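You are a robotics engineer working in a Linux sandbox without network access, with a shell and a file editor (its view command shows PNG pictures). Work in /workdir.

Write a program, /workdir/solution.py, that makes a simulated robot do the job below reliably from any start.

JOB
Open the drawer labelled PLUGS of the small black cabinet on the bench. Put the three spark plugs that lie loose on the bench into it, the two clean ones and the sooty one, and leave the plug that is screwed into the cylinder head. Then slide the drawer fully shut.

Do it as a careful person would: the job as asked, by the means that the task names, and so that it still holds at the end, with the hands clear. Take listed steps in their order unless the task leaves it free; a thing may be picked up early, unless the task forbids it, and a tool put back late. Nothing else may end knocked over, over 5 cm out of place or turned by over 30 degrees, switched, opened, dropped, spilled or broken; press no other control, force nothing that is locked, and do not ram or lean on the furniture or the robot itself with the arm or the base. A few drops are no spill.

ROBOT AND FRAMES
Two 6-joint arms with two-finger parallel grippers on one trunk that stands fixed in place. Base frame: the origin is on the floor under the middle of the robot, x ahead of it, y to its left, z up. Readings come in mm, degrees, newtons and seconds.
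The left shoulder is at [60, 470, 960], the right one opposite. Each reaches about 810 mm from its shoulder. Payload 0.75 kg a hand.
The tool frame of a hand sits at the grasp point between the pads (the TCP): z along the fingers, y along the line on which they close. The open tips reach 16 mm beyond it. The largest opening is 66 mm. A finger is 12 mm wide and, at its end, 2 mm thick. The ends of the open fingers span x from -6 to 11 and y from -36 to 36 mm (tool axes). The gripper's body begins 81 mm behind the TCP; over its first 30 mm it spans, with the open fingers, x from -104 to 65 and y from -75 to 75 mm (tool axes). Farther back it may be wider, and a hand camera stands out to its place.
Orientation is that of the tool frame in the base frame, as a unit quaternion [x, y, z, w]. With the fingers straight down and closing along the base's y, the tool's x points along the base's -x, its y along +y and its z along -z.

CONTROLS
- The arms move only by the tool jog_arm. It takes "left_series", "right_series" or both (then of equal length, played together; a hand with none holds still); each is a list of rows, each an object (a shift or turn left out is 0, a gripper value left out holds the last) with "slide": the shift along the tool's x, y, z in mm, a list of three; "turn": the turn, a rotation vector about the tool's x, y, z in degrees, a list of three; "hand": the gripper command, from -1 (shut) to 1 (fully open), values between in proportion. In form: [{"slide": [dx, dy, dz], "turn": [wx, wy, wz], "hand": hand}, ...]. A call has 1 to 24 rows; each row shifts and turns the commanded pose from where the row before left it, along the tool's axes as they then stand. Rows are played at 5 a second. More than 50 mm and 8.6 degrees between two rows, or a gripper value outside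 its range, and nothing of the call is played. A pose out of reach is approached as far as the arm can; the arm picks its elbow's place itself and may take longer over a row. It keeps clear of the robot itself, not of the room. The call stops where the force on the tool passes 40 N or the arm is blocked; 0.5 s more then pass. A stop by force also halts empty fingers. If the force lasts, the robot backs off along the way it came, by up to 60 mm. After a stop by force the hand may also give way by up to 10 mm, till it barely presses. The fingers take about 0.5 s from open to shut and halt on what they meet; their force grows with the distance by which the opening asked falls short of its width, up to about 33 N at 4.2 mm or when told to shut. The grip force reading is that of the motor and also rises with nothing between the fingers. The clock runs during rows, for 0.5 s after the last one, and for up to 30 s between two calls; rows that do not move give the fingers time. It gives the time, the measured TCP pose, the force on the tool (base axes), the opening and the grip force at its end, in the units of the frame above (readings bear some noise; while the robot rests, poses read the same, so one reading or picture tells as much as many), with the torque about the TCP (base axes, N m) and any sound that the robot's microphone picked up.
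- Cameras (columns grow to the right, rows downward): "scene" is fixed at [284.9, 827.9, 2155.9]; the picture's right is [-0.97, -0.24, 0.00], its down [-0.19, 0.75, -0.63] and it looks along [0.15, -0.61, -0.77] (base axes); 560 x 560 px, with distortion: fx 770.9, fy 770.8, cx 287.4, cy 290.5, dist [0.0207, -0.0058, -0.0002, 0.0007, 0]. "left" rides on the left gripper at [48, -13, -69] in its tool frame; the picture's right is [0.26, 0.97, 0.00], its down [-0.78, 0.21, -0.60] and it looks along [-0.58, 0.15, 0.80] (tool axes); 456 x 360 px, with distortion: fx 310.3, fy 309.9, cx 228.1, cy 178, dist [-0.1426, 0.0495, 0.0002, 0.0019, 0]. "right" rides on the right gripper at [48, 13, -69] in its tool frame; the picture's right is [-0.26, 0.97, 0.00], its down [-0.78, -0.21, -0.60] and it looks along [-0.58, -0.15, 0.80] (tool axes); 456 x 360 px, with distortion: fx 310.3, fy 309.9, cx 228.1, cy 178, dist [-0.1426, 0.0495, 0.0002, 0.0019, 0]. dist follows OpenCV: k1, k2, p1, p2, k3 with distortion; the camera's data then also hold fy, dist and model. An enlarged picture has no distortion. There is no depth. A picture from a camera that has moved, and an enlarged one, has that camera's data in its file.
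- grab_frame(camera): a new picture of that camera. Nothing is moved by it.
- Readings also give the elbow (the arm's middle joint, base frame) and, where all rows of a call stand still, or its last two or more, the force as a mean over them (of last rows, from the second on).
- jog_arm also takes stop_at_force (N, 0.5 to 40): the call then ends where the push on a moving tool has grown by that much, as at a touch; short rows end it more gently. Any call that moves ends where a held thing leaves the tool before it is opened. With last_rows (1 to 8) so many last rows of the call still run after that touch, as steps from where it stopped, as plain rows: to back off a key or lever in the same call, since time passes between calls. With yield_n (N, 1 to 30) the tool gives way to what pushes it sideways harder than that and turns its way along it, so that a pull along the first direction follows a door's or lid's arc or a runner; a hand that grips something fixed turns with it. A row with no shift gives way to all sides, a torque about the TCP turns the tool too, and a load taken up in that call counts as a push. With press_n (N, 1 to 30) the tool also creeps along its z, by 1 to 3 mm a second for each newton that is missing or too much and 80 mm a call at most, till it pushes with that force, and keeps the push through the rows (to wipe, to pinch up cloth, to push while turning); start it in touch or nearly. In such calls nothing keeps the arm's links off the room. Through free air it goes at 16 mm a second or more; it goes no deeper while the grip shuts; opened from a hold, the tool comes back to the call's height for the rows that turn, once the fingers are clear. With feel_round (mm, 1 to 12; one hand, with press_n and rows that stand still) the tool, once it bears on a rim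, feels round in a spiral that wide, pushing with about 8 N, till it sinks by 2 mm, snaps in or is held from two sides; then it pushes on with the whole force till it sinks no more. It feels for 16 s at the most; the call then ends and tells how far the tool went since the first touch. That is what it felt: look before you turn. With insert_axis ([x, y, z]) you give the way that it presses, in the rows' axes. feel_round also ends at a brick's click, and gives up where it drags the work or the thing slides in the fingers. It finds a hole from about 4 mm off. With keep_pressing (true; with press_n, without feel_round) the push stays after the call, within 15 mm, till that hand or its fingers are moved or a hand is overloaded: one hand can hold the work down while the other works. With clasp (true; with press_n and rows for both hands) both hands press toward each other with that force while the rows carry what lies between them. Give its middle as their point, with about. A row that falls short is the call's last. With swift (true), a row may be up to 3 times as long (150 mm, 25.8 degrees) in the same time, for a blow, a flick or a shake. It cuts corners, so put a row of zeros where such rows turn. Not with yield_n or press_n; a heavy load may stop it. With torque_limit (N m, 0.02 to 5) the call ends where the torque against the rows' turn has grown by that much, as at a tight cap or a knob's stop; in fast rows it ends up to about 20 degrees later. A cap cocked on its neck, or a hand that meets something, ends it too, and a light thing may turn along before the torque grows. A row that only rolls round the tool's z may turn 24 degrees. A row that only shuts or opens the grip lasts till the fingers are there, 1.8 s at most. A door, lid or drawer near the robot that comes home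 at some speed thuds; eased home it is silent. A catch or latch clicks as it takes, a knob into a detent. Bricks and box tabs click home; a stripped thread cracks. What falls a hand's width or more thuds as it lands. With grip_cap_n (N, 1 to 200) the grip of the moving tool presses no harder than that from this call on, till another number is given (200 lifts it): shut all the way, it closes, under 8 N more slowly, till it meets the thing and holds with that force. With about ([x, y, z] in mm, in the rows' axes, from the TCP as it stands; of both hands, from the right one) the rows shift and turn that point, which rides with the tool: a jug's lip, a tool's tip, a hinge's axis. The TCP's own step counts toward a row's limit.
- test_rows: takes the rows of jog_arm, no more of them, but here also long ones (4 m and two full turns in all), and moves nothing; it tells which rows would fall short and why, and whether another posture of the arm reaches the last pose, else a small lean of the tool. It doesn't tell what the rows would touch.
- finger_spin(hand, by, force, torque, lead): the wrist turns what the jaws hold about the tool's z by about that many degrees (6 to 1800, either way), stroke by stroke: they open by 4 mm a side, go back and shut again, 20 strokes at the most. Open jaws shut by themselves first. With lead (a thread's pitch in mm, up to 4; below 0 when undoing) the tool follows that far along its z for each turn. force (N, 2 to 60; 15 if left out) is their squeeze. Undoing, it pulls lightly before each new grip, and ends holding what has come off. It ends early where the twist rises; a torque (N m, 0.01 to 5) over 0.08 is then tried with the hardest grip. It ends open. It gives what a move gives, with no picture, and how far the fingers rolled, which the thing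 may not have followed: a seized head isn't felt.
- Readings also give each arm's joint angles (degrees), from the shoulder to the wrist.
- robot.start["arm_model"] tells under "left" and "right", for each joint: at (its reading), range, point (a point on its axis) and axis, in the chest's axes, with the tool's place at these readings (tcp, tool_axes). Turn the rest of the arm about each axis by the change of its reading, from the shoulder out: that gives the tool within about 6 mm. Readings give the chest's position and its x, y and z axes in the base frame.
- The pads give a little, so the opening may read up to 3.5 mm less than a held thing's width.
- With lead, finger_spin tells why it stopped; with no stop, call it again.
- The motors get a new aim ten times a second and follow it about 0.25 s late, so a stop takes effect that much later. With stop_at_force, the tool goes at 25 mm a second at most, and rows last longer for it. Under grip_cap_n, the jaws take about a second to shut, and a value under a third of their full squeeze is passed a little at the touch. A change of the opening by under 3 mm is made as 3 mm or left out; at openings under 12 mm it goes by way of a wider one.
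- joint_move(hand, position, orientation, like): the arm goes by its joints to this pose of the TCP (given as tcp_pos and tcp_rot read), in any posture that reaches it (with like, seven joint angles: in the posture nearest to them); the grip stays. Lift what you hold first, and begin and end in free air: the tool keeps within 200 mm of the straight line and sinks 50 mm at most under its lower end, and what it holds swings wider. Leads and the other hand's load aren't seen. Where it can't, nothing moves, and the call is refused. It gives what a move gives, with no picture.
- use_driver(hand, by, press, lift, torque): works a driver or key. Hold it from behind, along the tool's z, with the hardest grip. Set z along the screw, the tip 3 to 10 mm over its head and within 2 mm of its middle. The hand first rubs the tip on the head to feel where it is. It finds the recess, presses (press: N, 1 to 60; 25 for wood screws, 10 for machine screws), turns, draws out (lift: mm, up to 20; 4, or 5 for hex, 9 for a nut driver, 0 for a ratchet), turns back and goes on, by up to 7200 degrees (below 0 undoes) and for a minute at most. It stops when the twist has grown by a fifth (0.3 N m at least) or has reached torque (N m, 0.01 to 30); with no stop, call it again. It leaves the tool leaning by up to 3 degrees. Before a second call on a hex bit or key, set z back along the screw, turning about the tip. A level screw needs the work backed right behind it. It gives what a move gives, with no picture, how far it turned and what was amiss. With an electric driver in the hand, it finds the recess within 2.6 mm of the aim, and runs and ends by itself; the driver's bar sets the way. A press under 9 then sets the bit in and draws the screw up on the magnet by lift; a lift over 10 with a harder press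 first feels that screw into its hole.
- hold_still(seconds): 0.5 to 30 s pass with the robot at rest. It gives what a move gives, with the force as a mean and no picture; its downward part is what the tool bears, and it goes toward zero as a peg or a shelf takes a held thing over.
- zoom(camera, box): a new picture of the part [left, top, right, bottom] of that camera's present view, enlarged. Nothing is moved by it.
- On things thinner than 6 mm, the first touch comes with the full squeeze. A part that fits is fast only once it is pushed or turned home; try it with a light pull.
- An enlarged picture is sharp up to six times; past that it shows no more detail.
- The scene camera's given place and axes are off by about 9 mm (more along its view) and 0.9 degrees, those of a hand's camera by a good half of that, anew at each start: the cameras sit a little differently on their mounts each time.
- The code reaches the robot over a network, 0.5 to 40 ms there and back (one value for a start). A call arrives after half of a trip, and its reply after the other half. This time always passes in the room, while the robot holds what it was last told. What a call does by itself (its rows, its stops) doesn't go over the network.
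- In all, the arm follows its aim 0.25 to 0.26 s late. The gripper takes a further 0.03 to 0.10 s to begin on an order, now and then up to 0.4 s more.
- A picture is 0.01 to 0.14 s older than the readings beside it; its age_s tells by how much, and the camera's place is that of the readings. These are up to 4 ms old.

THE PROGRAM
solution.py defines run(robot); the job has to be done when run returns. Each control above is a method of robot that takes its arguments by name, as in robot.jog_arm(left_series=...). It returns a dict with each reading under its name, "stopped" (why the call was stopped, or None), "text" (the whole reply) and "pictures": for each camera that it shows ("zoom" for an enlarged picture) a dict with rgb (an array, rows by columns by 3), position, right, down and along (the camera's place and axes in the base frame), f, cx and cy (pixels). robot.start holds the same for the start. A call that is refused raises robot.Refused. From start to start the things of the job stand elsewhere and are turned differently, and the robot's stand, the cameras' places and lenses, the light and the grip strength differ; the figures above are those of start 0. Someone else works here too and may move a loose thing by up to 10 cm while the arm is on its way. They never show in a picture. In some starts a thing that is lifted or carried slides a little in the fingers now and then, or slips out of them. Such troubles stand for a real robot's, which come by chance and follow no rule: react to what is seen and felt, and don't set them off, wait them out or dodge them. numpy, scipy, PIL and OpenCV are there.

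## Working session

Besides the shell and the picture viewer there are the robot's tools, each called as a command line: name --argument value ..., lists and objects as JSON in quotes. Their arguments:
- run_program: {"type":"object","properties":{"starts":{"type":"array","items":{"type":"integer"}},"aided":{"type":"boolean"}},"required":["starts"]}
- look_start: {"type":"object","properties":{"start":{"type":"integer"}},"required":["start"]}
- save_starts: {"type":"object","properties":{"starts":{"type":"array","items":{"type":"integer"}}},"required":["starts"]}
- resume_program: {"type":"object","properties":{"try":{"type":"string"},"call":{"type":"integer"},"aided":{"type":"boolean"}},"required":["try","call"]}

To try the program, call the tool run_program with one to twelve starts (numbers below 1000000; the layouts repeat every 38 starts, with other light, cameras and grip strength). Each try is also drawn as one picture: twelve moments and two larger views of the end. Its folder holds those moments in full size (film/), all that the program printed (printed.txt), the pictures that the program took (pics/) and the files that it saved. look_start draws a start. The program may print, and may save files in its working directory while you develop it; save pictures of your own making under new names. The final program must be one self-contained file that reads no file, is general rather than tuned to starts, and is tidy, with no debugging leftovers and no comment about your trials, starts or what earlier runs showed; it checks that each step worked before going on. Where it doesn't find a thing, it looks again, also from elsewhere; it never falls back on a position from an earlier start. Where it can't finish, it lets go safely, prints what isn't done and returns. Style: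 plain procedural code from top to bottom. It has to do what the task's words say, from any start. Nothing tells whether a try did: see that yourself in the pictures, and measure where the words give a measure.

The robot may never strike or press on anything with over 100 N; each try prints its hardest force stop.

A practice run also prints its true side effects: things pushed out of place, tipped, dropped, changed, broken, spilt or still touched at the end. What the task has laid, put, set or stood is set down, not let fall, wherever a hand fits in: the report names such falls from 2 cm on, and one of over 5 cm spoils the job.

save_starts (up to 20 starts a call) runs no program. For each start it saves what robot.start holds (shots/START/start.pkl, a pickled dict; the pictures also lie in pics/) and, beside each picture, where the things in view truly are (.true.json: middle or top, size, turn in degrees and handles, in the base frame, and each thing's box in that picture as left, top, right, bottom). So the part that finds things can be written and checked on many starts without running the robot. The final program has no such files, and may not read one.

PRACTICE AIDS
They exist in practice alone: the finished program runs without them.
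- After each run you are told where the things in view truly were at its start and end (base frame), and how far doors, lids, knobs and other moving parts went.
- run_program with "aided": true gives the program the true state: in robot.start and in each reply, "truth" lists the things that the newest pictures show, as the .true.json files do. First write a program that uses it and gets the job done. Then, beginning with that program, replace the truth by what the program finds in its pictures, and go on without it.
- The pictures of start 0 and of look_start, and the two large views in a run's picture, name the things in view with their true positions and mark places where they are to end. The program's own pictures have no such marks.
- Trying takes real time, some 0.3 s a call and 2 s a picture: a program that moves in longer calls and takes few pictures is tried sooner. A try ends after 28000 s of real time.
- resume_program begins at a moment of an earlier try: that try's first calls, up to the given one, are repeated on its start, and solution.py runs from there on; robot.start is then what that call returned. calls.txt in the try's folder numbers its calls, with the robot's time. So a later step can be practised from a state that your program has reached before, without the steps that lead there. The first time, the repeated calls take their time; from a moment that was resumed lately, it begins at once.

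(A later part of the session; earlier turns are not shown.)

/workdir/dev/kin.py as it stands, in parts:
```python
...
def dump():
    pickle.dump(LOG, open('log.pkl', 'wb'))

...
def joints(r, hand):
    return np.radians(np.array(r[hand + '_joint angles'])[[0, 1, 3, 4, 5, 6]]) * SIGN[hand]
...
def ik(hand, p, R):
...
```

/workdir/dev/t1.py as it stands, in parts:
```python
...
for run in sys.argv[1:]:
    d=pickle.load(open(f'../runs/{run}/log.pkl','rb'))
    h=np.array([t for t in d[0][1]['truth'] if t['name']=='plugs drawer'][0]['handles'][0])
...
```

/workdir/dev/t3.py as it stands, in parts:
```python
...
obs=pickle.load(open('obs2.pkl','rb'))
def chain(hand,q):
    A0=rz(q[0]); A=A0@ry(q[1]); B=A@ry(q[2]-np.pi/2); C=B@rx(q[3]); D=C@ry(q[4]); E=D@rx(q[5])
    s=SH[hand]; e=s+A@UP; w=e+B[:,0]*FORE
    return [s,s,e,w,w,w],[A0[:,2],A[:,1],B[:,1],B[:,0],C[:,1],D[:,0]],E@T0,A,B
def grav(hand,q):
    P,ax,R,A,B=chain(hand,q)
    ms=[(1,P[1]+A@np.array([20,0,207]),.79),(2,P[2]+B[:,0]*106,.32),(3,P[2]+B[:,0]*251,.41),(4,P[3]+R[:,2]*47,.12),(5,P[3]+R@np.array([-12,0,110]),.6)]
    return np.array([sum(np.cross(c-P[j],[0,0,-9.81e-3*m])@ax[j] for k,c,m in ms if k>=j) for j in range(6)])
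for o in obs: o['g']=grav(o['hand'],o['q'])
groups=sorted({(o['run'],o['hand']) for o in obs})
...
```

```bash
cd /workdir; head -22 runs/006_start3/printed.txt | cut -c1-120
```

```text
go [ 0.09  0.09 -0.09  0.36  0.8   0.02] [-1.7  2.2 -1. ] [-17.5, 6.1, -4.9]
hold [-0.01  0.09 -0.19  0.36  0.8   0.02] [-1.3  1.9 -0.6] [-14.7, 6.0, -3.4]
hold [-0.01  0.09 -0.29  0.36  0.8   0.02] [-0.8  1.6 -0.3] [-14.7, 4.0, -2.2]
hold [-0.01  0.09 -0.29  0.36  0.7   0.02] [-0.6  1.4 -0.2] [-13.1, 4.2, -1.8]
step+1 [-0.16 -0.06 -0.64  0.01  0.25 -0.13] [ 0.7 -1.6  4.5] [3.4, -2.2, 7.0]
step+1 [-0.21  0.19 -0.79  0.16  0.3  -0.28] [ 1.7 -2.   2.7] [1.4, -1.6, 3.9]
step+1 [-0.16  0.04 -0.64  0.11  0.05 -0.33] [ 2.  -2.4  4.2] [-3.2, -0.3, 2.5]
step+1 [-0.31 -0.01 -0.69  0.26  0.1  -0.38] [ 1.6 -2.5  4.8] [1.1, -1.4, 3.8]
step+1 [-0.16 -0.16 -0.54  0.01 -0.05 -0.23] [ 2.  -2.   4.9] [1.3, -1.2, 4.5]
step+1 [-0.21 -0.21 -0.39  0.16 -0.3  -0.38] [ 2.1 -2.   4.9] [2.3, -1.0, 5.3]
step+1 [-0.26  0.04 -0.74  0.31  0.25 -0.63] [ 1.7 -2.4  3.5] [3.0, -1.7, 4.4]
step-1 [-0.01  0.49 -0.39  0.66  0.6  -0.28] [ 0.2  2.1 -2.6] [-5.7, 2.8, 0.2]
step-1 [ 0.14  0.84 -0.04  0.41  0.65 -0.03] [-1.  3. -8.] [-10.0, 3.5, -2.5]
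step-1 [ 0.09  1.19 -0.19  0.36  0.6   0.02] [ -0.3   2.  -10.2] [3.0, -0.4, -0.3]
step-1 [ 0.04  1.54 -0.24  0.31  0.75  0.07] [ -0.2   1.7 -13.3] [4.1, -0.4, -1.8]
step-1 [ 0.09  1.79 -0.09  0.36  0.4   0.12] [  0.6   1.5 -17.3] [5.5, -2.1, -3.3]
step-1 [0.24 2.14 0.26 0.11 0.25 0.47] [  0.5   2.7 -22.5] [9.8, -1.9, -2.7]
step-1 [0.19 2.29 0.21 0.36 0.3  0.32] [  0.4   2.5 -23.7] [-0.3, 0.0, -8.1]
step-1 [0.04 2.44 0.06 0.51 0.55 0.17] [  0.3   1.6 -24.3] [3.2, 0.6, -5.9]
step-1 [ 0.19  2.39 -0.09  0.16  0.8   0.42] [  0.7   2.  -23.9] [1.1, 1.5, -7.1]
step-1 [ 0.04  2.44 -0.14  0.31  0.65  0.17] [  1.2   1.4 -23.2] [4.9, -2.0, -5.4]
step+1 [-0.21  1.99 -0.49  0.16  0.3  -0.08] [  2.2  -2.4 -16.7] [4.7, -2.5, -3.6]
```

```bash
cd /workdir/dev && cat > t4.py <<'EOF'
from lab import *
np.set_printoptions(suppress=True,linewidth=170,precision=2)
src=open('t3.py').read()
exec(src[src.index('def chain'):src.index('for o in obs: o')])
for run in ('005_start0','005_start3'):
    d=pickle.load(open(f'../runs/{run}/log.pkl','rb'))
    for hand in ('left','right'):
        V=[r for t,r in d if t=='view' and r['hand']==hand]
        C=np.array([ik(hand,*r['target']) for r in V]); Q=np.array([joints(r,hand) for r in V]); G=np.array([grav(hand,q) for q in Q])
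        D=np.degrees(np.diff(C,axis=0)); E=np.degrees(Q-C)[1:]; G=G[1:]
        o=''
        for j in range(6):
            m=np.abs(D[:,j])>4; s=np.sign(D[m,j])
            A=np.column_stack([G[m,j] if j in(1,2,4) else np.ones(m.sum()),-s]); x=np.linalg.lstsq(A,E[m,j],rcond=None)[0]
            o+=f' | {x[0]:.2f} {x[1]:.2f} ({(A@x-E[m,j]).std():.2f})'
        print(run,hand,o, G[:,1].min().round(1),G[:,1].max().round(1))
        if run.endswith('3') and hand=='left': print(np.c_[G[:,1],np.sign(D[:,1]),E[:,1],G[:,2],np.sign(D[:,2]),E[:,2]][np.argsort(G[:,1]*np.sign(D[:,1]))])
EOF
python3 t4.py
```

```text
005_start0 left  | -0.07 0.15 (0.22) | 0.18 1.11 (0.22) | 0.05 0.38 (0.31) | 0.45 0.16 (0.45) | -0.11 0.20 (0.24) | -0.10 0.22 (0.51) 3.0 8.4
005_start0 right  | 0.22 0.23 (0.11) | 0.18 0.98 (0.16) | -0.04 0.23 (0.29) | -0.30 0.30 (0.59) | 0.76 0.08 (0.24) | -0.12 0.30 (0.61) 4.1 7.7
005_start3 left  | -0.08 0.14 (0.13) | 0.19 1.13 (0.20) | -0.02 0.40 (0.29) | 0.46 0.18 (0.38) | 0.57 0.19 (0.23) | 0.04 0.18 (0.35) 5.2 8.8
[[ 8.15 -1.    1.32  4.01 -1.    0.3 ]
 [ 7.59 -1.    2.93  3.72 -1.    0.05]
 [ 7.35 -1.    2.57  4.05  1.   -0.5 ]
 [ 7.3  -1.    2.63  3.66  1.   -0.48]
 [ 7.07 -1.    2.58  4.07  1.   -0.35]
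 [ 6.86 -1.    2.64  3.79  1.   -0.6 ]
 [ 6.69 -1.    2.49  3.99  1.   -0.78]
 [ 6.55 -1.    2.16  4.    1.    0.04]
 [ 6.22 -1.    2.08  3.89  1.   -0.53]
 [ 5.89 -1.    2.27  3.78  1.   -0.46]
 [ 5.18 -1.    1.81  3.44  1.   -0.46]
 [ 6.61  1.    0.36  4.   -1.    0.25]
 [ 7.06  1.    0.26  3.89 -1.    0.42]
 [ 7.07  1.    0.22  4.02 -1.    0.19]
 [ 7.47  1.    0.28  3.85  1.   -0.13]
 [ 7.62  1.    0.14  3.61 -1.    0.65]
 [ 7.74  1.    0.43  4.06 -1.    0.21]
 [ 8.02  1.   -0.02  3.48 -1.    1.35]
 [ 8.05  1.    0.37  3.9  -1.    0.33]
 [ 8.15  1.    0.46  3.72 -1.    0.21]
 [ 8.85  1.    0.62  3.97 -1.    0.05]]
005_start3 right  | 0.14 0.19 (0.16) | 0.20 0.94 (0.21) | -0.01 0.29 (0.27) | -0.34 0.28 (0.51) | -0.04 0.20 (0.23) | 0.05 0.23 (0.58) 2.7 7.7
```

```bash
cd /workdir/dev && cat > p0_head.py <<'EOF'
"""Put the loose spark plugs into the cabinet's PLUGS drawer, then shut the drawer.

The cabinet's nine labels serve as a measuring target: they give its place, the height of the
bench and the errors of both arms and hand cameras. Plugs are found with the hand cameras. A plug
that the arm at the drawer cannot take is first passed on by way of a free place on the bench.
Lengths are in mm and angles in radians; poses are in the base frame unless said otherwise.
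"""
from itertools import product
from types import SimpleNamespace

import cv2
import numpy as np
from scipy.ndimage import map_coordinates
from scipy.optimize import least_squares, minimize
from scipy.spatial.transform import Rotation

HANDS = ('left', 'right')
UP = np.array([0., 0., 1.])

EOF
cat > p1_const.py <<'EOF'
# The arms. Joints are counted from the shoulder, with the right arm's signs for both.
UPPER_ARM = np.array([59.55, 0., 300.])
FOREARM = 300.
WRIST_TO_TCP = 199.8
MAX_STRETCH = 594.
JOINT_LOW = np.radians([-168, -95, 10, -168, 15, -168])
JOINT_HIGH = np.radians([168, 65, 170, 168, 120, 168])
LINK_TO_TOOL = np.array([[0., 0., 1.], [0., 1., 0.], [-1., 0., 0.]])
OPENING = 66.
# Spread of an arm's unknown errors: joint zeros, shoulder place, camera place, camera turn.
ERROR_SPREAD = np.r_[np.radians([.7, .4, .4, 3, 1, 3]), [2.] * 3, [4.] * 3, np.radians([.5] * 3)]

# The cabinet. Its frame sits on the top left label: x into the cabinet, y to the left, z up.
LABEL_SIZE = np.array([60.4, 15.5])
PITCH = np.array([106., 64.])
GRID = list(product(range(3), range(3)))
BENCH_Z = -172.3
CABINET_BOX = ([0, -271, BENCH_Z], [174, 59, 28])
# A drawer's parts, from the middle of its label.
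TAB_BOX = ([-24, -14, -28.5], [0, 14, -22])
DRAWER_TRAVEL = 114.
DRAWER_FLOOR = -30.3


class Trouble(Exception):
    """A step did not work."""


EOF
cat > p2_kin.py <<'EOF'
# ---------------------------------------------------------------- geometry

def unit(v):
    v = np.asarray(v, float)
    return v / np.linalg.norm(v, axis=-1, keepdims=True)


def turn(axis, angle):
    """Rotation matrices about one of the axes 0, 1, 2."""
    angle = np.asarray(angle, float)
    i, j = (axis + 1) % 3, (axis + 2) % 3
    m = np.zeros(angle.shape + (3, 3))
    m[..., axis, axis] = 1
    m[..., i, i] = m[..., j, j] = np.cos(angle)
    m[..., j, i] = np.sin(angle)
    m[..., i, j] = -np.sin(angle)
    return m


def spin(vector):
    return Rotation.from_rotvec(vector).as_matrix()


def flip(m):
    return np.swapaxes(m, -1, -2)


def apply(m, v):
    return (m @ np.asarray(v, float)[..., None])[..., 0]


def forward(shoulder, q):
    """TCP, tool axes and elbow for joint angles q."""
    upper = turn(2, q[..., 0]) @ turn(1, q[..., 1])
    fore = upper @ turn(1, q[..., 2] - np.pi / 2)
    axes = fore @ turn(0, q[..., 3]) @ turn(1, q[..., 4]) @ turn(0, q[..., 5]) @ LINK_TO_TOOL
    elbow = shoulder + upper @ UPPER_ARM
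    return elbow + fore[..., 0] * FOREARM + axes[..., 2] * WRIST_TO_TCP, axes, elbow


def inverse(shoulder, tcp, axes):
    """Joint angles with the elbow up, and whether they are within easy reach."""
    wrist = tcp - axes[..., 2] * WRIST_TO_TCP - shoulder
    far, upper = np.linalg.norm(wrist, axis=-1), np.linalg.norm(UPPER_ARM)
    rise = np.arcsin(wrist[..., 2] / far)
    at_shoulder = np.arccos(np.clip((upper**2 + far**2 - FOREARM**2) / (2 * upper * far), -1, 1))
    at_wrist = np.arccos(np.clip((FOREARM**2 + far**2 - upper**2) / (2 * FOREARM * far), -1, 1))
    waist = np.arctan2(wrist[..., 1], wrist[..., 0])
    lift = np.arctan2(UPPER_ARM[2], UPPER_ARM[0]) - rise - at_shoulder
    droop = at_wrist - rise
    m = flip(turn(2, waist) @ turn(1, droop)) @ axes @ LINK_TO_TOOL.T
    q = np.stack([waist, lift, droop - lift + np.pi / 2, np.arctan2(m[..., 1, 0], -m[..., 2, 0]),
                  np.arccos(np.clip(m[..., 0, 0], -1, 1)), np.arctan2(m[..., 0, 1], m[..., 0, 2])], -1)
    return q, (far < MAX_STRETCH) & (q > JOINT_LOW).all(-1) & (q < JOINT_HIGH).all(-1)


def tool_pose(arm, q, error=None):
    """Where TCP, tool axes and elbow truly are when the joints read q."""
    error = arm.error if error is None else error
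    return forward(arm.shoulder + error[6:9], q + error[:6])


def joints_for(arm, tcp, axes):
    """Joint readings that truly put the tool at this pose."""
    q, ok = inverse(arm.shoulder + arm.error[6:9], tcp, axes)
    return q - arm.error[:6], ok


def camera_pose(arm, q, error=None):
    error = arm.error if error is None else error
    tcp, axes, _ = tool_pose(arm, q, error)
    return tcp + axes @ (arm.lens + error[9:12]), axes @ spin(error[12:15]) @ arm.lens_axes


def from_cabinet(cabinet, points):
    return np.asarray(points, float) @ turn(2, cabinet[3]).T + cabinet[:3]


def to_cabinet(cabinet, points):
    return (points - cabinet[:3]) @ turn(2, cabinet[3])


def label_place(cell, out=0.):
    return np.array([-out, -cell[0] * PITCH[0], -cell[1] * PITCH[1]])


def label_corners(cell, out=0.):
    signs = np.array([[0, 1, 1], [0, -1, 1], [0, -1, -1], [0, 1, -1]])
    return label_place(cell, out) + signs * np.r_[0, LABEL_SIZE / 2]


EOF
cat > p4_move.py <<'EOF'
# ---------------------------------------------------------------- moving

def note(job, reply):
    """Take over the readings of a reply."""
    for arm in job.arms.values():
        axes = Rotation.from_quat(reply[arm.name + '_tcp_rot']).as_matrix()
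        arm.q = inverse(arm.shoulder, np.array(reply[arm.name + '_tcp_pos'], float), axes)[0]
        arm.width = reply[arm.name + '_grip_width']


def lag(arm, q, way):
    """How far the soft joints rest from their command, by weight and by friction against `way`."""
    load = .012 * np.linalg.norm((forward(arm.shoulder, q)[0] - arm.shoulder)[:2])
    return np.radians([0, .19 * load, 0, 0, 0, 0] - way * [.12, .14 * load, .3, .15, .15, .2])


def play(job, arm, rows, **options):
    """Play rows; returns why they were stopped, or None."""
    for first in range(0, len(rows), 24):
        reply = job.robot.jog_arm(**{arm.name + '_series': rows[first:first + 24]}, **options)
        note(job, reply)
        if reply['stopped']:
            arm.aim, arm.trim = arm.q.copy(), np.zeros(6)
            return reply['stopped']
    return None


def rows_to(arm, aim, step):
    """Rows that take the commanded joints straight to `aim`."""
    for count in range(1, 400):
        tcp, axes, _ = forward(arm.shoulder, np.linspace(arm.aim, aim, count + 1))
        slides = apply(flip(axes[:-1]), np.diff(tcp, axis=0))
        turns = np.degrees(Rotation.from_matrix(flip(axes[:-1]) @ axes[1:]).as_rotvec())
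        if np.linalg.norm(slides, axis=1).max() < step and np.linalg.norm(turns, axis=1).max() < 8:
            break
    arm.aim = aim
    return [{'slide': s.tolist(), 'turn': t.tolist()} for s, t in zip(slides, turns)]


def follow(job, arm, path, step=35., rest=1):
    """Take the joints through the readings in `path`, at up to `step` mm a row."""
    rows, last = [], arm.q
    for goal in path:
        way = np.where(np.abs(goal - last) > np.radians(.1), np.sign(goal - last), arm.way)
        for q in (last + (goal - last) * min(1, .03 / (np.abs(goal - last).max() + 1e-9)), goal):
            aim = q - lag(arm, q, way) + arm.trim
            if np.abs(aim - arm.aim).max() > 1e-6:
                rows += rows_to(arm, aim, step)
        arm.way, last = way, goal
    stopped = play(job, arm, rows + [{'slide': [0, 0, 0]}] * rest)
    if stopped:
        raise Trouble(f'the {arm.name} arm {stopped}')


def shortfall(arm, goal):
    return tool_pose(arm, goal)[0] - tool_pose(arm, arm.q)[0]


def settle(job, arm, goal, tolerance=2.):
    """In free air, work off what the joints fall short of `goal`."""
    for _ in range(6):
        arm.trim = arm.aim - arm.q + lag(arm, arm.q, arm.way)
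        if np.linalg.norm(shortfall(arm, goal)) < tolerance:
            return
        follow(job, arm, [goal])


def set_fingers(job, arm, width, **options):
    row = {'hand': 2 * width / OPENING - 1}
    play(job, arm, [row, row, row], **options)
    arm.asked = width


def line(arm, q, shift, spacing=12.):
    """Joint readings along a straight shift of the tool from q, and whether all are in reach."""
    tcp, axes, _ = tool_pose(arm, q)
    parts = np.linspace(0, 1, int(np.linalg.norm(shift) / spacing) + 2)[1:]
    path, ok = joints_for(arm, tcp + parts[:, None] * shift, np.broadcast_to(axes, (len(parts), 3, 3)))
    return path, ok.all()


EOF
cat > p5_see.py <<'EOF'
# ---------------------------------------------------------------- pictures

def picture_axes(picture):
    axes = np.column_stack([picture['right'], picture['down'], picture['along']])
    return Rotation.from_matrix(axes).as_matrix()


def take_view(job, arm, box=None):
    """A picture of the hand's camera without distortion, or an enlarged part of it."""
    if box is None:
        picture = job.robot.grab_frame(camera=arm.name)['pictures'][arm.name]
    else:
        picture = job.robot.zoom(camera=arm.name, box=box)['pictures']['zoom']
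    return make_view(arm, picture)


def make_view(arm, picture):
    f, centre, rgb = picture['f'], np.array([picture['cx'], picture['cy']]), picture['rgb']
    if 'dist' in picture:
        given = np.array([[f, 0, centre[0]], [0, picture['fy'], centre[1]], [0, 0, 1]])
        plain = np.array([[f, 0, centre[0]], [0, f, centre[1]], [0, 0, 1]])
        maps = cv2.initUndistortRectifyMap(given, np.array(picture['dist'], float), None, plain,
                                           rgb.shape[1::-1], cv2.CV_32FC1)
        rgb = cv2.remap(rgb, *maps, cv2.INTER_CUBIC, borderMode=cv2.BORDER_REPLICATE)
    axes = picture_axes(picture) @ arm.lens_axes.T
    q = inverse(arm.shoulder, np.array(picture['position']) - axes @ arm.lens, axes)[0]
    view = SimpleNamespace(arm=arm, q=q, rgb=rgb, f=f, centre=centre, width=arm.width)
    view.eye, view.axes = camera_pose(arm, q)
    return view


def project(view, points, pose=None):
    eye, axes = pose or (view.eye, view.axes)
    local = (points - eye) @ axes
    return local[..., :2] / np.maximum(local[..., 2:], 1e-3) * view.f + view.centre


def rays(view, pixels, axes=None):
    local = np.concatenate([(pixels - view.centre) / view.f, np.ones(pixels.shape[:-1] + (1,))], -1)
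    return local @ (view.axes if axes is None else axes).T


def sample(image, pixels):
    return map_coordinates(image, [pixels[..., 1], pixels[..., 0]], order=1, mode='nearest')


# ---------------------------------------------------------------- the labels

def sharpen_quad(grey, quad):
    """Move a bright quadrilateral's sides onto its edges; None unless these are straight."""
    lines, across = [], np.arange(-2.5, 2.6, .25)
    for a, b in zip(quad, np.roll(quad, -1, 0)):
        normal = unit([b[1] - a[1], a[0] - b[0]])
        normal *= np.sign(normal @ (a - quad.mean(0)))
        base = a + np.linspace(.15, .85, 14)[:, None] * (b - a)
        profile = sample(grey, base[:, None] + across[:, None] * normal)
        fall = profile[:, :-2] - profile[:, 2:]
        fall = np.maximum(fall - .4 * fall.max(1, keepdims=True), 0) + 1e-6
        edge = base + ((fall * across[1:-1]).sum(1) / fall.sum(1))[:, None] * normal
        dx, dy, x, y = cv2.fitLine(edge.astype(np.float32), cv2.DIST_HUBER, .3, .01, .01).ravel()
        lines.append(np.array([dy, -dx, dx * y - dy * x], float))
        if np.abs(edge @ lines[-1][:2] + lines[-1][2]).max() > 1:
            return None
    corners = np.cross(np.roll(lines, 1, 0), lines)
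    if np.abs(corners[:, 2]).min() < .1:
        return None
    corners = corners[:, :2] / corners[:, 2:]
    return corners if cv2.isContourConvex(corners.astype(np.float32)) else None


def bright_quads(view):
    """Bright quadrilaterals, each clockwise from the corner that is top left in the room."""
    grey = view.rgb.astype(np.float32).mean(2)
    white = cv2.GaussianBlur(view.rgb.min(2), (0, 0), .6)
    limit = np.array(grey.shape[::-1]) - 4
    quads = []
    for level in range(48, 250, 12):
        for contour in cv2.findContours(np.uint8(white > level), cv2.RETR_LIST, cv2.CHAIN_APPROX_NONE)[0]:
            area = -cv2.contourArea(contour, True)
            if not 120 < area < .2 * grey.size:
                continue
            hull = cv2.convexHull(contour)
            if area < .7 * cv2.contourArea(hull) or len(hull) < 4:
                continue
            quad = cv2.approxPolyN(hull, 4, ensure_convex=True).reshape(-1, 2).astype(np.float32)
            if (len(quad) != 4 or cv2.contourArea(hull) < .9 * cv2.contourArea(quad) or quad.min() < 3
                    or (quad > limit).any() or np.linalg.norm(quad - np.roll(quad, 1, 0), axis=1).min() < 5
                    or any(np.linalg.norm(quad.mean(0) - other.mean(0)) < 4 for other in quads)):
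                continue
            for _ in range(2):
                quad = quad if quad is None else sharpen_quad(grey, quad.astype(float))
            if quad is None:
                continue
            if cv2.contourArea(quad.astype(np.float32), True) < 0:
                quad = quad[::-1]
            ahead = rays(view, quad)
            if ahead[:, 0].min() > .05:
                left = ahead[:, 1] / ahead[:, 0]
                first = np.argmax([np.roll(left, -k) @ [1, -1, -1, 1] for k in range(4)])
                quads.append(np.roll(quad, -first, 0))
    return quads


def grow_grid(view, seed, quads):
    """Labels that form a grid with the seed, by cell, and the camera's pose in the seed's frame."""
    ahead = rays(view, seed)
    face = ahead[:, 1:] / ahead[:, :1]
    depth = 2 * LABEL_SIZE[0] / np.linalg.norm(face.T @ [1, -1, -1, 1])
    if not .6 < depth * (face[:, 1] @ [1, 1, -1, -1]) / 2 / LABEL_SIZE[1] < 1.6:
        return {}, None
    cells, guess = {(0, 0): seed}, np.r_[-depth, -depth * face.mean(0), 0, 0, 0]
    while True:
        points = np.vstack([label_corners(cell) for cell in cells])
        pixels = np.vstack(list(cells.values()))
        fit = least_squares(lambda v: np.r_[(project(view, points, (v[:3], spin(v[3:]) @ view.axes))
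                                             - pixels).ravel(), 4 * v[3:]], guess)
        guess, eye, axes = fit.x, fit.x[:3], spin(fit.x[3:]) @ view.axes
        slack = (14, 5) if len(cells) < 3 else (5, 2.5)
        fitting = []
        for quad in quads:
            ahead = rays(view, quad, axes)
            corners = eye - ahead * eye[0] / ahead[:, :1]
            cell = tuple(int(v) for v in np.round(-corners[:, 1:].mean(0) / PITCH))
            miss = corners - label_corners(cell)
            if (cell not in cells and np.ptp(list(cells) + [cell], axis=0).max() < 3
                    and np.abs(miss.mean(0)).max() < slack[0] and np.abs(miss - miss.mean(0)).max() < slack[1]):
                fitting.append((np.abs(miss).max(), cell, quad))
        if not fitting:
            return (cells, (eye, axes)) if np.sqrt(np.mean(fit.fun**2)) < .8 else ({}, None)
        _, cell, cells[cell] = min(fitting, key=lambda entry: entry[0])


def find_grid(view):
    """The largest grid of labels in a view, and the cabinet frame that its cell (0, 0) would give."""
    quads = bright_quads(view)
    cells, pose = {}, None
    for seed in quads:
        if not any(seed is quad for quad in cells.values()):
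            cells, pose = max((cells, pose), grow_grid(view, seed, quads), key=lambda grid: len(grid[0]))
    if len(cells) < 3:
        return {}, None
    heading = view.axes @ pose[1].T
    yaw = np.arctan2(heading[1, 0] - heading[0, 1], heading[0, 0] + heading[1, 1])
    return cells, np.r_[view.eye - turn(2, yaw) @ pose[0], yaw]


def calibrate(job):
    """Fit the cabinet's pose and both arms' errors to all labels seen so far."""
    arms = list(job.arms.values())

    def misfit(v):
        errors = {arm.name: v[4 + 15 * i:19 + 15 * i] * ERROR_SPREAD for i, arm in enumerate(arms)}
        parts = [v[4:]]
        for view, points, pixels in job.sights:
            pose = camera_pose(view.arm, view.q, errors[view.arm.name])
            miss = (project(view, from_cabinet(v[:4], points), pose) - pixels).ravel()
            parts.append(miss / (1 + miss**2)**.25 * 2 / np.sqrt(len(points)))
        return np.concatenate(parts)

    guess = np.concatenate([job.cabinet] + [arm.error / ERROR_SPREAD for arm in arms])
    best = least_squares(misfit, guess, x_scale=np.r_[5, 5, 5, .01, np.ones(30)]).x
    job.cabinet = best[:4]
    for i, arm in enumerate(arms):
        arm.error = best[4 + 15 * i:19 + 15 * i] * ERROR_SPREAD
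    for view, _, _ in job.sights:
        view.eye, view.axes = camera_pose(view.arm, view.q)


def add_sight(job, view):
    """Keep the labels in this view for the calibration; returns whether there were enough."""
    cells, frame = find_grid(view)
    if not cells:
        return False
    offset = -to_cabinet(job.cabinet, frame[:3])[1:] / PITCH
    cells = {tuple(int(v) for v in np.round(cell + offset)): quad for cell, quad in cells.items()}
    if np.abs(offset - np.round(offset)).max() > .42 or any(cell not in GRID for cell in cells):
        return False
    job.sights.append((view, np.vstack([label_corners(cell) for cell in cells]), np.vstack(list(cells.values()))))
    for cell, quad in cells.items():
        job.lettering.setdefault(cell, []).append(straighten_label(view, quad))
    return True


def straighten_label(view, quad):
    frame = np.float32([[0, 0], [160, 0], [160, 40], [0, 40]]) - .5
    warp = cv2.getPerspectiveTransform(quad.astype(np.float32), frame)
    return cv2.warpPerspective(view.rgb.astype(np.float32).mean(2), warp, (160, 40), flags=cv2.INTER_CUBIC)


EOF
cat > harness.py <<'EOF'


# ---- development harness (not part of the final program)
import pickle as _pickle, traceback as _tb, time as _time
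_run = run
class _Proxy:
    def __init__(self, robot):
        self._r = robot; self.start = robot.start; self.Refused = robot.Refused; self.log = [('start', {}, robot.start)]
    def __getattr__(self, name):
        def call(**kw):
            r = getattr(self._r, name)(**kw)
            self.log.append((name, kw, {k: v for k, v in r.items() if k != 'text'}))
            return r
        return call
def run(robot):
    np.set_printoptions(suppress=True, linewidth=170, precision=2)
    p = _Proxy(robot)
    try:
        _run(p)
    except Exception:
        print(_tb.format_exc()[-1500:])
    _pickle.dump(p.log, open('log.pkl', 'wb'))
EOF
cat > t5.py <<'EOF'
import pickle,sys
exec(''.join(open(f).read() for f in ['p0_head.py','p1_const.py','p2_kin.py','p4_move.py','p5_see.py']))
np.set_printoptions(suppress=True,linewidth=170,precision=2)
def make_arm(start,name):
    model=start['arm_model'][name]; chest=np.array(start['chest position'],float)
    axes=Rotation.from_matrix(np.array(model['tool_axes']).T).as_matrix(); pic=start['pictures'][name]
    return SimpleNamespace(name=name,shoulder=chest+model['point'][1],error=np.zeros(15),lens=axes.T@(pic['position']-np.array(start[name+'_tcp_pos'])),lens_axes=axes.T@picture_axes(pic),width=66)
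L=[]
for run in ('005_start0','005_start3'):
  d=pickle.load(open(f'../runs/{run}/log.pkl','rb'))
  h=np.array([t for t in d[0][1]['truth'] if t['name']=='plugs drawer'][0]['handles'][0])
  for n in (6,22):
    job=SimpleNamespace(arms={n:make_arm(d[0][1],n) for n in HANDS},sights=[],lettering={},cabinet=np.r_[h+[12,0,25],0])
    print(job.arms['left'].lens,job.arms['right'].lens)
    for hand in HANDS:
        for r in [r for t,r in d if t=='view' and r['hand']==hand][:n]:
            add_sight(job,make_view(job.arms[hand],r['pictures'][hand]))
    calibrate(job)
    print(len(job.sights),job.cabinet[:3],np.degrees(job.cabinet[3]),np.median([np.abs(project(v,from_cabinet(job.cabinet,P))-U).mean() for v,P,U in job.sights]))
    for a in job.arms.values(): print('  ',np.degrees(a.error[:6]),a.error[6:12],np.degrees(a.error[12:]))
  L.append({c:np.mean(v,0) for c,v in job.lettering.items()})
pickle.dump(L,open('letters.pkl','wb'))
cv2.imwrite('../tmp/a.png',np.vstack([np.hstack([l[c,r] for l in L for c in range(3)]) for r in range(3)]))
EOF
time python3 t5.py
```

```text
[ 47.81 -12.22 -69.58] [ 47.74  12.37 -69.36]
12 [ 573.93  117.28 1093.55] 0.1218819347695915 0.16441333087985116
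   [ 0.87 -0.17 -0.06 -2.36  1.08 -2.5 ] [ 0.32  0.86 -0.21 -2.35  3.16  2.68] [-0.22 -0.24 -0.1 ]
   [-0.23 -0.03  0.06  1.06  0.04 -3.45] [-0.32 -0.86  0.21 -1.57  0.64  1.09] [ 0.27 -0.11 -0.11]
[ 47.81 -12.22 -69.58] [ 47.74  12.37 -69.36]
44 [ 573.97  117.11 1092.8 ] 0.13061925234735072 0.1774506897149556
   [ 0.85 -0.13 -0.11 -2.41  1.05 -2.48] [ 0.31  1.28 -0.54 -2.37  2.93  3.07] [-0.25 -0.24 -0.1 ]
   [-0.23  0.03  0.07  1.12  0.01 -3.4 ] [-0.31 -1.28  0.54 -1.73  0.91  1.1 ] [ 0.33 -0.04 -0.11]
[ 47.66 -12.16 -69.21] [ 47.76  12.53 -69.48]
11 [ 574.73  -33.83 1091.67] 0.08849404038485582 0.20305678084648607
   [-0.04  0.02 -0.05  0.2   0.68  3.92] [ 0.44 -0.81 -0.36  4.48 -0.28  2.47] [-0.08  0.09  0.1 ]
   [ 0.93  0.23  0.06 -2.28 -0.65 -0.38] [-0.44  0.81  0.36  0.5  -0.78  2.41] [-0.23 -0.05  0.  ]
[ 47.66 -12.16 -69.21] [ 47.76  12.53 -69.48]
43 [ 576.29  -32.8  1091.69] 0.1690442907422857 0.20158739375154708
   [ 0.13  0.02 -0.11  0.21  0.67  4.04] [ 0.53 -1.13 -1.19  5.13  0.02  2.4 ] [-0.07  0.01  0.09]
   [ 0.95  0.32  0.07 -2.39 -0.73 -0.33] [-0.53  1.13  1.19  1.8  -0.92  4.48] [-0.27 -0.3   0.01][ WARN:0@11.924] global loadsave.cpp:1063 imwrite_ Unsupported depth image for selected encoder is fallbacked to CV_8U.

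real	0m12.285s
user	0m15.038s
sys	0m0.520s
```

View /workdir/tmp/a.png

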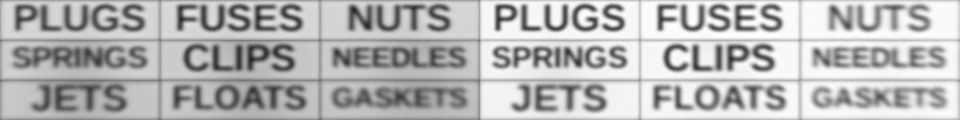

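```bash
cd /workdir/dev && cat >> p5_see.py <<'EOF'
def ink_pattern(ink):
    """Lettering cropped to its extent and scaled to a fixed size, for comparison."""
    rows, columns = (np.flatnonzero(total > .3 * total.mean()) for total in (ink.sum(1), ink.sum(0)))
    pattern = cv2.resize(ink[rows[0]:rows[-1] + 1, columns[0]:columns[-1] + 1], (100, 20), interpolation=cv2.INTER_AREA)
    pattern = cv2.GaussianBlur(pattern, (0, 0), 1.2).ravel()
    return unit(pattern - pattern.mean())


def likeness(labels, word):
    """How much the straightened pictures of one label look like the word, up to 1."""
    grey = np.mean(labels, 0)[2:-2, 3:-3]
    paper, black = np.percentile(grey, [85, 3])
    seen = np.clip((paper - grey) / (paper - black + 1e-6) - .3, 0, 1) + 1e-9
    drawn = np.zeros((120, 120 * len(word)), np.uint8)
    cv2.putText(drawn, word, (20, 100), cv2.FONT_HERSHEY_SIMPLEX, 3.5, 255, 14)
    return ink_pattern(seen) @ ink_pattern(np.float32(drawn))


EOF
cat > t6.py <<'EOF'
import pickle,sys
exec(''.join(open(f).read() for f in ['p0_head.py','p1_const.py','p2_kin.py','p4_move.py','p5_see.py']))
for l in pickle.load(open('letters.pkl','rb')):
    for w in ('PLUGS','FUSES','CLIPS'): print(w,[round(float(likeness([l[c]],w)),2) for c in GRID])
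EOF
python3 t6.py
```

```text
PLUGS [0.9, -0.1, -0.03, 0.47, 0.07, 0.22, 0.05, 0.05, 0.02]
FUSES [0.46, -0.01, -0.21, 0.92, 0.09, 0.34, 0.27, 0.03, 0.09]
CLIPS [-0.02, -0.11, 0.21, 0.08, 0.79, 0.19, 0.35, -0.05, 0.03]
PLUGS [0.91, -0.02, 0.04, 0.48, 0.08, 0.21, 0.06, 0.03, 0.04]
FUSES [0.46, 0.05, -0.13, 0.9, 0.09, 0.36, 0.25, 0.02, 0.07]
CLIPS [-0.02, -0.06, 0.31, 0.1, 0.82, 0.17, 0.33, -0.13, 0.03]
```

```bash
cd /workdir/dev && cat > p3_room.py <<'EOF'
# ---------------------------------------------------------------- keeping clear

def hand_balls(arm, width):
    """Balls that cover a hand: centres in tool axes, and radii."""
    balls = [(x, side * (width / 2 + y), z, r) for side in (1, -1) for x, y, z, r in FINGER_BALLS]
    balls += BODY_BALLS + [(*(arm.lens + offset), r) for *offset, r in CAMERA_BALLS]
    balls = np.array(balls, float)
    return balls[:, :3], balls[:, 3]


def boxes(job, out):
    """What is in the way, as low and high corners in the cabinet's frame, with the drawer `out`."""
    tabs = [np.array(TAB_BOX) + label_place(cell, out if cell == job.cell else 0) for cell in GRID]
    drawer = [np.array(box) + label_place(job.cell, out) for box in DRAWER_BOXES] if out > 5 else []
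    return np.array([CABINET_BOX, CLUTTER_BOX] + tabs + drawer + job.unknown, float)


def box_distance(points, corners):
    """Distance from points to the nearest of the boxes, below zero inside."""
    nearest = np.full(points.shape[:-1], np.inf, np.float32)
    points = points.astype(np.float32)
    for low, high in corners.astype(np.float32):
        x, y, z = (np.abs(points[..., i] - (low[i] + high[i]) / 2) - (high[i] - low[i]) / 2 for i in range(3))
        outside = np.sqrt(np.maximum(x, 0)**2 + np.maximum(y, 0)**2 + np.maximum(z, 0)**2)
        nearest = np.minimum(nearest, outside + np.minimum(np.maximum(np.maximum(x, y), z), 0))
    return nearest


def arm_balls(job, arm, q, width):
    """Balls that cover hand and forearm, in the cabinet's frame; the fingers come first."""
    tcp, axes, elbow = tool_pose(arm, q)
    centres, radii = hand_balls(arm, width)
    wrist = tcp - axes[..., 2] * WRIST_TO_TCP
    forearm = wrist[..., None, :] + np.linspace(0, .6, 5)[:, None] * (elbow - wrist)[..., None, :]
    centres = np.concatenate([tcp[..., None, :] + centres @ flip(axes), forearm], -2)
    return to_cabinet(job.cabinet, centres), np.r_[radii, [42] * 5]


def clearance(job, arm, q):
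    """The least room between the arm, with what it holds, and the things around."""
    centres, radii = arm_balls(job, arm, q, arm.asked if arm.held is None else 22)
    if arm.held is not None:
        tcp, axes, _ = tool_pose(arm, q)
        centres = np.concatenate([centres, to_cabinet(job.cabinet, tcp[..., None, :] + arm.held @ flip(axes))], -2)
        radii = np.r_[radii, [11] * len(arm.held)]
    return (np.minimum(box_distance(centres, boxes(job, job.out)), centres[..., 2] - BENCH_Z - 20) - radii).min(-1)


def route(job, arm, goal, margin=22.):
    """Joint readings by which the arm gets to `goal` with room to spare; None if there is no way."""
    start = arm.q
    ends = [(tool_pose(arm, q)[0], min(clearance(job, arm, q), margin) - 2) for q in (start, goal)]

    def cost(a, b):
        q = np.linspace(a, b, 24, axis=-2)
        tcp = tool_pose(arm, q)[0]
        need = np.minimum.reduce([np.full(q.shape[:-1], margin)]
                                 + [room + .15 * np.linalg.norm(tcp - end, axis=-1) for end, room in ends])
        steps = np.linalg.norm(np.diff(tcp, axis=-2), axis=-1)
        if arm.held is not None:
            over_floor = np.maximum(-SAFE_DEPTH - to_cabinet(job.cabinet, tcp)[..., 1:, 0], 0)
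            steps = steps * (1 + over_floor / 15)
        length = steps.sum(-1) + 60 * np.linalg.norm(b - a, axis=-1)
        return np.where((clearance(job, arm, q) >= need).all(-1), length, np.inf)

    direct = cost(start, goal)
    if direct < np.inf and arm.held is None:
        return [goal]
    vias = np.array([start + part * (goal - start) + np.radians([waist, lift, elbow, 0, tip, 0])
                     for part, waist, lift, elbow, tip in product((0, .5, 1), (-14, 0, 14), (0, -8, -16, -28, -42),
                                                                  (-14, 0, 14, 30), (0, -18))])
    vias = vias[(vias > JOINT_LOW).all(1) & (vias < JOINT_HIGH).all(1)]
    vias = vias[clearance(job, arm, vias) > margin / 2]
    first, second = cost(np.broadcast_to(start, vias.shape), vias), cost(vias, np.broadcast_to(goal, vias.shape))
    places = tool_pose(arm, vias)[0]
    hope = first[:, None] + np.linalg.norm(places[:, None] - places, axis=-1) + second
    a, b = np.unravel_index(np.argsort(hope, axis=None)[:1500], hope.shape)
    best, path = direct, [goal]
    for part in range(0, len(a), 300):
        i, j = a[part:part + 300], b[part:part + 300]
        total = first[i] + cost(vias[i], vias[j]) + second[j] + 30 * (i != j)
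        if total.min() < best:
            best, path = total.min(), [vias[i[total.argmin()]], vias[j[total.argmin()]], goal]
        if best < np.inf:
            break
    return path if best < np.inf else None


EOF
cat > p6_cab.py <<'EOF'
# ---------------------------------------------------------------- getting about

def travel(job, arm, goal):
    """Bring an arm to the joint readings `goal`, after the other one has made room."""
    for other in job.arms.values():
        if other is not arm and not other.parked:
            park(job, other)
    path = route(job, arm, goal)
    if path is None:
        raise Trouble(f'there is no free way for the {arm.name} arm')
    arm.parked = False
    follow(job, arm, path, step=35 if arm.held is None else 22, rest=2)


def park(job, arm):
    path = route(job, arm, arm.home)
    if path is None:
        raise Trouble(f'there is no free way back for the {arm.name} arm')
    follow(job, arm, path)
    arm.parked = True


def in_sight(job, eyes, target):
    """Whether nothing known stands between these camera places and the target."""
    way = target + np.linspace(.08, 1, 30)[:, None] * (eyes[..., None, :] - target)
    return box_distance(to_cabinet(job.cabinet, way), boxes(job, job.out)[np.r_[0, 2:len(boxes(job, job.out))]]).min(-1) > 0


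def viewpoints(job, arm, target, eyes, margin=30.):
    """Joint readings, nearest first, from which the camera at one of `eyes` has the target above its fingers."""
    eyes = np.repeat(eyes[in_sight(job, eyes, target)], 12, axis=0)
    sight = unit(arm.lens_axes @ [0, -.24, 1])
    side = unit(np.cross(sight, [0, 1, 0]))
    ahead = unit(target - eyes)
    across = unit(np.cross(ahead, [.01, 1, .02]))
    rolls = turn(0, np.arange(len(eyes)) % 12 * np.pi / 6)
    axes = np.stack([ahead, across, np.cross(ahead, across)], -1) @ rolls @ np.array([sight, side, np.cross(sight, side)])
    q, ok = joints_for(arm, eyes - axes @ arm.lens, axes)
    q = q[ok]
    q = q[clearance(job, arm, q) > margin]
    return q[np.argsort(np.linalg.norm((q - arm.q) * [2, 2, 2, 1, 1, .6], axis=1))]


def look_from(job, arm, choices):
    """Go to the first of these joint readings that has a free way, and take a picture."""
    for q in choices[:4]:
        if route(job, arm, q) is not None:
            travel(job, arm, q)
            return take_view(job, arm)
    return None


def lattice(xs, ys, zs):
    return np.array(list(product(xs, ys, zs)), float)


# ---------------------------------------------------------------- the cabinet

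def find_cabinet(job):
    """Look along the bench, from outside it, until all rows and columns of labels are in one picture."""
    for name, side in SEARCH:
        arm = job.arms[name]
        height = arm.shoulder[2]
        target = np.array([600, side, height + 60])
        for _ in range(3):
            eyes = lattice((170, 210, 250), target[1] + np.arange(-200, 201, 50), height + np.array([130, 190]))
            eyes = eyes[np.argsort(np.abs(eyes[:, 1] - target[1]), kind='stable')]
            choices = [viewpoints(job, arm, target, eyes[:count]) for count in (18, len(eyes))]
            view = look_from(job, arm, np.vstack(choices))
            cells, frame = find_grid(view) if view else ({}, None)
            if not cells:
                break
            low, high = np.min(list(cells), 0), np.max(list(cells), 0)
            if (high - low == 2).all():
                job.cabinet, job.unknown = np.r_[from_cabinet(frame, label_place(low)), frame[3]], []
                add_sight(job, view)
                calibrate(job)
                return
            target = from_cabinet(frame, label_place((low + high) / 2))
    raise Trouble('the cabinet was not found')


def survey_cabinet(job, arm):
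    """Look at the labels from very different postures, which brings out the arm's errors."""
    target = from_cabinet(job.cabinet, label_place((1, 1)))
    eyes = from_cabinet(job.cabinet, lattice((-290, -240, -190), np.arange(-306, 95, 50), (-70, -10, 50, 110)))
    weights = np.array([4, 3, 3, 1.2, 2, .7])
    visited = [view.q for view, _, _ in job.sights if view.arm is arm]
    for _ in range(11):
        choices = viewpoints(job, arm, target, eyes, 40)
        choices = choices[np.abs(choices[:, 3]) < 2]
        if visited:
            novelty = np.min([np.linalg.norm((choices - q) * weights, axis=1) for q in visited], 0)
            choices = choices[np.argsort(-novelty, kind='stable')]
        visited += list(choices[:1])
        view = look_from(job, arm, choices)
        if view and add_sight(job, view):
            calibrate(job)
        if sum(seen.arm is arm for seen, _, _ in job.sights) >= 7:
            return
    raise Trouble(f'the {arm.name} camera could not measure the cabinet')


def choose_drawer(job):
    """Read the labels and take the one that says what the job names."""
    scores = sorted((likeness(labels, DRAWER_NAME), cell) for cell, labels in job.lettering.items())
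    if scores[-1][0] < .65 or scores[-1][0] - scores[-2][0] < .15:
        raise Trouble(f'no label reads {DRAWER_NAME}')
    job.cell = scores[-1][1]


def tab_grip(job, out):
    """The arm and the tool pose that best pinch the drawer's tab, all along its travel."""
    middle = np.mean(TAB_BOX, 0) * [0, 1, 1]
    options = []
    for arm, swing, side in product(job.arms.values(), np.radians([0, 10, -10, 20, -20, 30, -30]), (1, -1)):
        axes = turn(2, job.cabinet[3] + swing) @ np.array([[0, 0, 1], [side, 0, 0], [0, side, 0]])
        tips = from_cabinet(job.cabinet, [label_place(job.cell, x + 5) + middle for x in (out, 0, DRAWER_TRAVEL + 55)])
        tcp = tips - axes @ FINGERTIP
        q, ok = joints_for(arm, tcp, np.broadcast_to(axes, (3, 3, 3)))
        if ok.all():
            options.append((4 * abs(swing) + np.abs(q[:, 5]).max() / 3 + abs(q[1, 0]), arm, q[0]))
    if not options:
        raise Trouble('no arm reaches the drawer')
    return min(options, key=lambda option: option[0])[1:]


EOF
cat > p9_exp.py <<'EOF'
FINGER_BALLS = [(0, 3, 8, 8), (0, 8, -15, 14), (0, 12, -45, 20), (0, 15, -70, 22)]
BODY_BALLS = [(0, -50, -100, 28), (0, 0, -100, 30), (0, 50, -100, 28), (-82, 0, -108, 32), (-45, 0, -115, 25), (0, 0, -145, 40)]
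CAMERA_BALLS = [(3, 0, -4, 20)]
CLUTTER_BOX = ([140, -2000, BENCH_Z], [2000, 2000, BENCH_Z + 230])
DRAWER_BOXES = [([0, -52, -38], [150, 52, 22])]
SAFE_DEPTH = 110
SEARCH = [('right', -130), ('left', 130), ('right', -380), ('left', 380)]
DRAWER_NAME = 'PLUGS'
FINGERTIP = np.array([2.5, 0, 16])

def make_arm(start, name):
    model, picture = start['arm_model'][name], start['pictures'][name]
    axes = Rotation.from_matrix(np.transpose(model['tool_axes'])).as_matrix()
    return SimpleNamespace(name=name, shoulder=np.add(start['chest position'], model['point'][1]),
                           lens=axes.T @ (picture['position'] - np.array(start[name + '_tcp_pos'])),
                           lens_axes=axes.T @ picture_axes(picture), error=np.zeros(15), way=np.zeros(6),
                           asked=OPENING, held=None, parked=True)

def make_job(robot):
    job = SimpleNamespace(robot=robot, arms={name: make_arm(robot.start, name) for name in HANDS},
                          sights=[], lettering={}, cell=(0, 0), out=0.)
    note(job, robot.start)
    for arm in job.arms.values():
        arm.home, arm.aim, arm.trim = arm.q.copy(), arm.q.copy(), np.zeros(6)
    job.cabinet = np.array([2000., 0, job.arms['left'].shoulder[2] + 130, 0])
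    job.unknown = [([-1600, -2000, -1000], [0, 2000, 100])]
    return job
EOF
cat > e4.py <<'EOF'
def run(robot):
    job = make_job(robot)
    h = np.array([t for t in robot.start['truth'] if t['name'] == 'plugs drawer'][0]['handles'][0])
    job.unknown = []
    job.cabinet = np.r_[h + [11, 0, 25], 0]
    for arm in job.arms.values():
        survey_cabinet(job, arm)
    print(job.cabinet, [np.degrees(a.error[:6]) for a in job.arms.values()])
    choose_drawer(job); print(job.cell)
    arm, q = tab_grip(job, 0)
    out = -turn(2, job.cabinet[3])[:, 0]
    back = line(arm, q, out * 50)[0]
    set_fingers(job, arm, 34)
    travel(job, arm, back[-1]); print('err', shortfall(arm, back[-1]))
    settle(job, arm, back[-1]); print('err', shortfall(arm, back[-1]))
    take_view(job, arm)
    follow(job, arm, list(back[-2::-1]) + [q], step=12); print('err', shortfall(arm, q))
    settle(job, arm, q); print('err', shortfall(arm, q))
    take_view(job, arm)
    set_fingers(job, arm, 0); print('width', arm.width, shortfall(arm, q))
    take_view(job, arm)
    for d in (20, 60, 110):
        g = line(arm, q, out * d)[0][-1]
        follow(job, arm, line(arm, arm.q, shortfall(arm, g))[0], step=12); print('pull', d, shortfall(arm, g), arm.width, robot.log[-1][2][arm.name + '_ft_force'], robot.log[-1][2]['truth'][0])
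    set_fingers(job, arm, 34)
    follow(job, arm, line(arm, arm.q, out * 45)[0], step=15)
    job.out = 110
    set_fingers(job, arm, 66)
    target = from_cabinet(job.cabinet, [-55, 0, -20])
    for a, e in ((arm, [-150, 60, 150]), (arm, [-150, 150, 60]), (arm, [-60, 160, -30]), (arm, [-200, -80, 80]), (arm, [-120, 120, -90])):
        v = look_from(job, a, viewpoints(job, a, target, from_cabinet(job.cabinet, lattice((-20, 0, 20), (-20, 0, 20), (-20, 0, 20)) + e)))
        print('view', v is not None)
    # one hand looks at the other
    park(job, arm)
    L, R = job.arms['left'], job.arms['right']
    set_fingers(job, R, 40)
    views = []
    base = np.array([[-1, 0, 0], [0, 1, 0], [0, 0, -1.]])
    for ang in (0, 45, 90, 135, -90):
        ax = turn(2, np.radians(ang)) @ base
        qr, ok = joints_for(R, np.array([350., -170, 1060]), ax)
        if not ok: print('no', ang); continue
        L.parked = True; travel(job, R, qr); R.parked = True
        tgt = tool_pose(R, R.q)[0] + [0, 0, 70]
        if ang == 0:
            v = look_from(job, L, viewpoints(job, L, tgt, lattice((330, 350, 370), (140, 160), (1120, 1140))))
        else:
            v = take_view(job, L)
        px = project(v, tgt)
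        views.append((vars(take_view(job, L, [px[0] - 140, max(px[1] - 110, 0), px[0] + 140, max(px[1] - 110, 0) + 220])), tool_pose(R, R.q)))
    for v, _ in views: v.pop('arm')
    import pickle
    pickle.dump((views, job.cabinet, {n: vars(a) for n, a in job.arms.items()}), open('mutual.pkl', 'wb'))
EOF
cat > mk.sh <<'EOF'
#!/bin/bash
cd /workdir/dev; cat p0_head.py p1_const.py p2_kin.py p3_room.py p4_move.py p5_see.py p6_cab.py "$@" harness.py > ../solution.py
EOF
chmod +x mk.sh; ./mk.sh p9_exp.py e4.py
```

```text
(no output)
```

run_program --starts '[0]' --aided true

```text
start 0: the program ran to its end; ended at 152 s after 74 calls; force stops 0; side effects: none; picture: runs/007_start0/film.png
truly, at the start (base frame, mm): plugs drawer middle [645.0, 116.0, 1073.0], slid to 0.0 (shut 0.0, open 121.0); spark plug middle [533.0, -145.0, 930.0], turned 71.0 degrees; sooty spark plug middle [641.0, 248.0, 930.0], turned -90.0 degrees; spark plug middle [492.0, 224.0, 930.0], turned 136.0 degrees
truly, at the end (base frame, mm): plugs drawer middle [535.0, 118.0, 1073.0], slid to 109.6 (shut 0.0, open 121.0); spark plug middle [533.0, -145.0, 930.0], turned 71.0 degrees; bench drawers drawer7 top [546.0, 118.0, 1062.0], turned -90.0 degrees; sooty spark plug middle [641.0, 248.0, 930.0], turned -90.0 degrees; spark plug middle [492.0, 224.0, 930.0], turned 136.0 degrees; nuts drawer middle [643.0, -95.0, 1073.0], slid to 0.0 (shut 0.0, open 121.0); needles drawer middle [643.0, -95.0, 1009.0], slid to 0.0 (shut 0.0, open 121.0); fuses drawer middle [644.0, 11.0, 1073.0], slid to 0.0 (shut 0.0, open 121.0); gaskets drawer middle [643.0, -95.0, 945.0], slid to 0.0 (shut 0.0, open 121.0); springs drawer middle [644.0, 117.0, 1009.0], slid to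 0.0 (shut 0.0, open 121.0); clips drawer middle [644.0, 11.0, 1009.0], slid to 0.0 (shut 0.0, open 121.0); floats drawer middle [644.0, 11.0, 945.0], slid to 0.0 (shut 0.0, open 121.0); black parts cabinet middle [664.0, 11.0, 1020.0], turned -90.0 degrees; jets drawer middle [644.0, 117.0, 945.0], slid to 0.0 (shut 0.0, open 121.0); additive bottle middle [740.0, -330.0, 1020.0], turned -90.0 degrees; additive bottle cap middle [740.0, -330.0, 1129.0], turned -90.0 degrees
truly, parts that move: plugs drawer slides from 0 (shut) to 121 (open) mm: 0 at the start, 0 to 109.6 on the way, 109.6 at the end; springs drawer slides from 0 (shut) to 121 (open) mm: 0 at the start, 0 to 0 on the way, 0 at the end; fuses drawer slides from 0 (shut) to 121 (open) mm: 0 at the start, 0 to 0 on the way, 0 at the end; clips drawer slides from 0 (shut) to 121 (open) mm: 0 at the start, 0 to 0 on the way, 0 at the end; jets drawer slides from 0 (shut) to 121 (open) mm: 0 at the start, 0 to 0 on the way, 0 at the end; floats drawer slides from 0 (shut) to 121 (open) mm: 0 at the start, 0 to 0 on the way, 0 at the end; nuts drawer slides from 0 (shut) to 121 (open) mm: 0 at the start, 0 to 0 on the way, 0 at the end; needles drawer slides from 0 (shut) to 121 (open) mm: 0 at the start, 0 to 0 on the way, 0 at the end
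[ 574.45  116.8  1092.14    0.  ] [array([ 0.88,  0.03, -0.16, -2.38,  1.07, -2.58]), array([-0.28,  0.  ,  0.13,  1.14, -0.01, -3.41])]
(0, 0)
err [ 2.81  1.3  -6.99]
err [-0.69 -0.01  0.33]
err [-1.52 -0.95  3.57]
err [-0.62  1.26  0.56]
width 5.3 [-0.4   1.08  0.68]
pull 20 [1.16 0.91 0.68] 5.3 [16.3, -18.6, 0.1] {'name': 'plugs drawer', 'centre': [623.0, 117.0, 1073.0], 'handles': [[542.0, 117.0, 1067.0]], 'moves': 'slides', 'axis': [-1.0, 0.0, 0.0], 'now': 21.6, 'shut_open': [0.0, 121.0]}
pull 60 [1.45 0.6  0.82] 5.3 [14.9, -20.2, 0.9] {'name': 'plugs drawer', 'centre': [583.0, 117.0, 1073.0], 'handles': [[502.0, 117.0, 1067.0]], 'moves': 'slides', 'axis': [-1.0, 0.0, 0.0], 'now': 61.7, 'shut_open': [0.0, 121.0]}
pull 110 [-0.34 -1.01  0.88] 5.3 [14.0, -18.7, 0.5] {'name': 'plugs drawer', 'centre': [535.0, 118.0, 1073.0], 'handles': [[454.0, 118.0, 1067.0]], 'moves': 'slides', 'axis': [-1.0, 0.01, 0.0], 'now': 109.4, 'shut_open': [0.0, 121.0]}
view False
view False
view False
view False
view False
```

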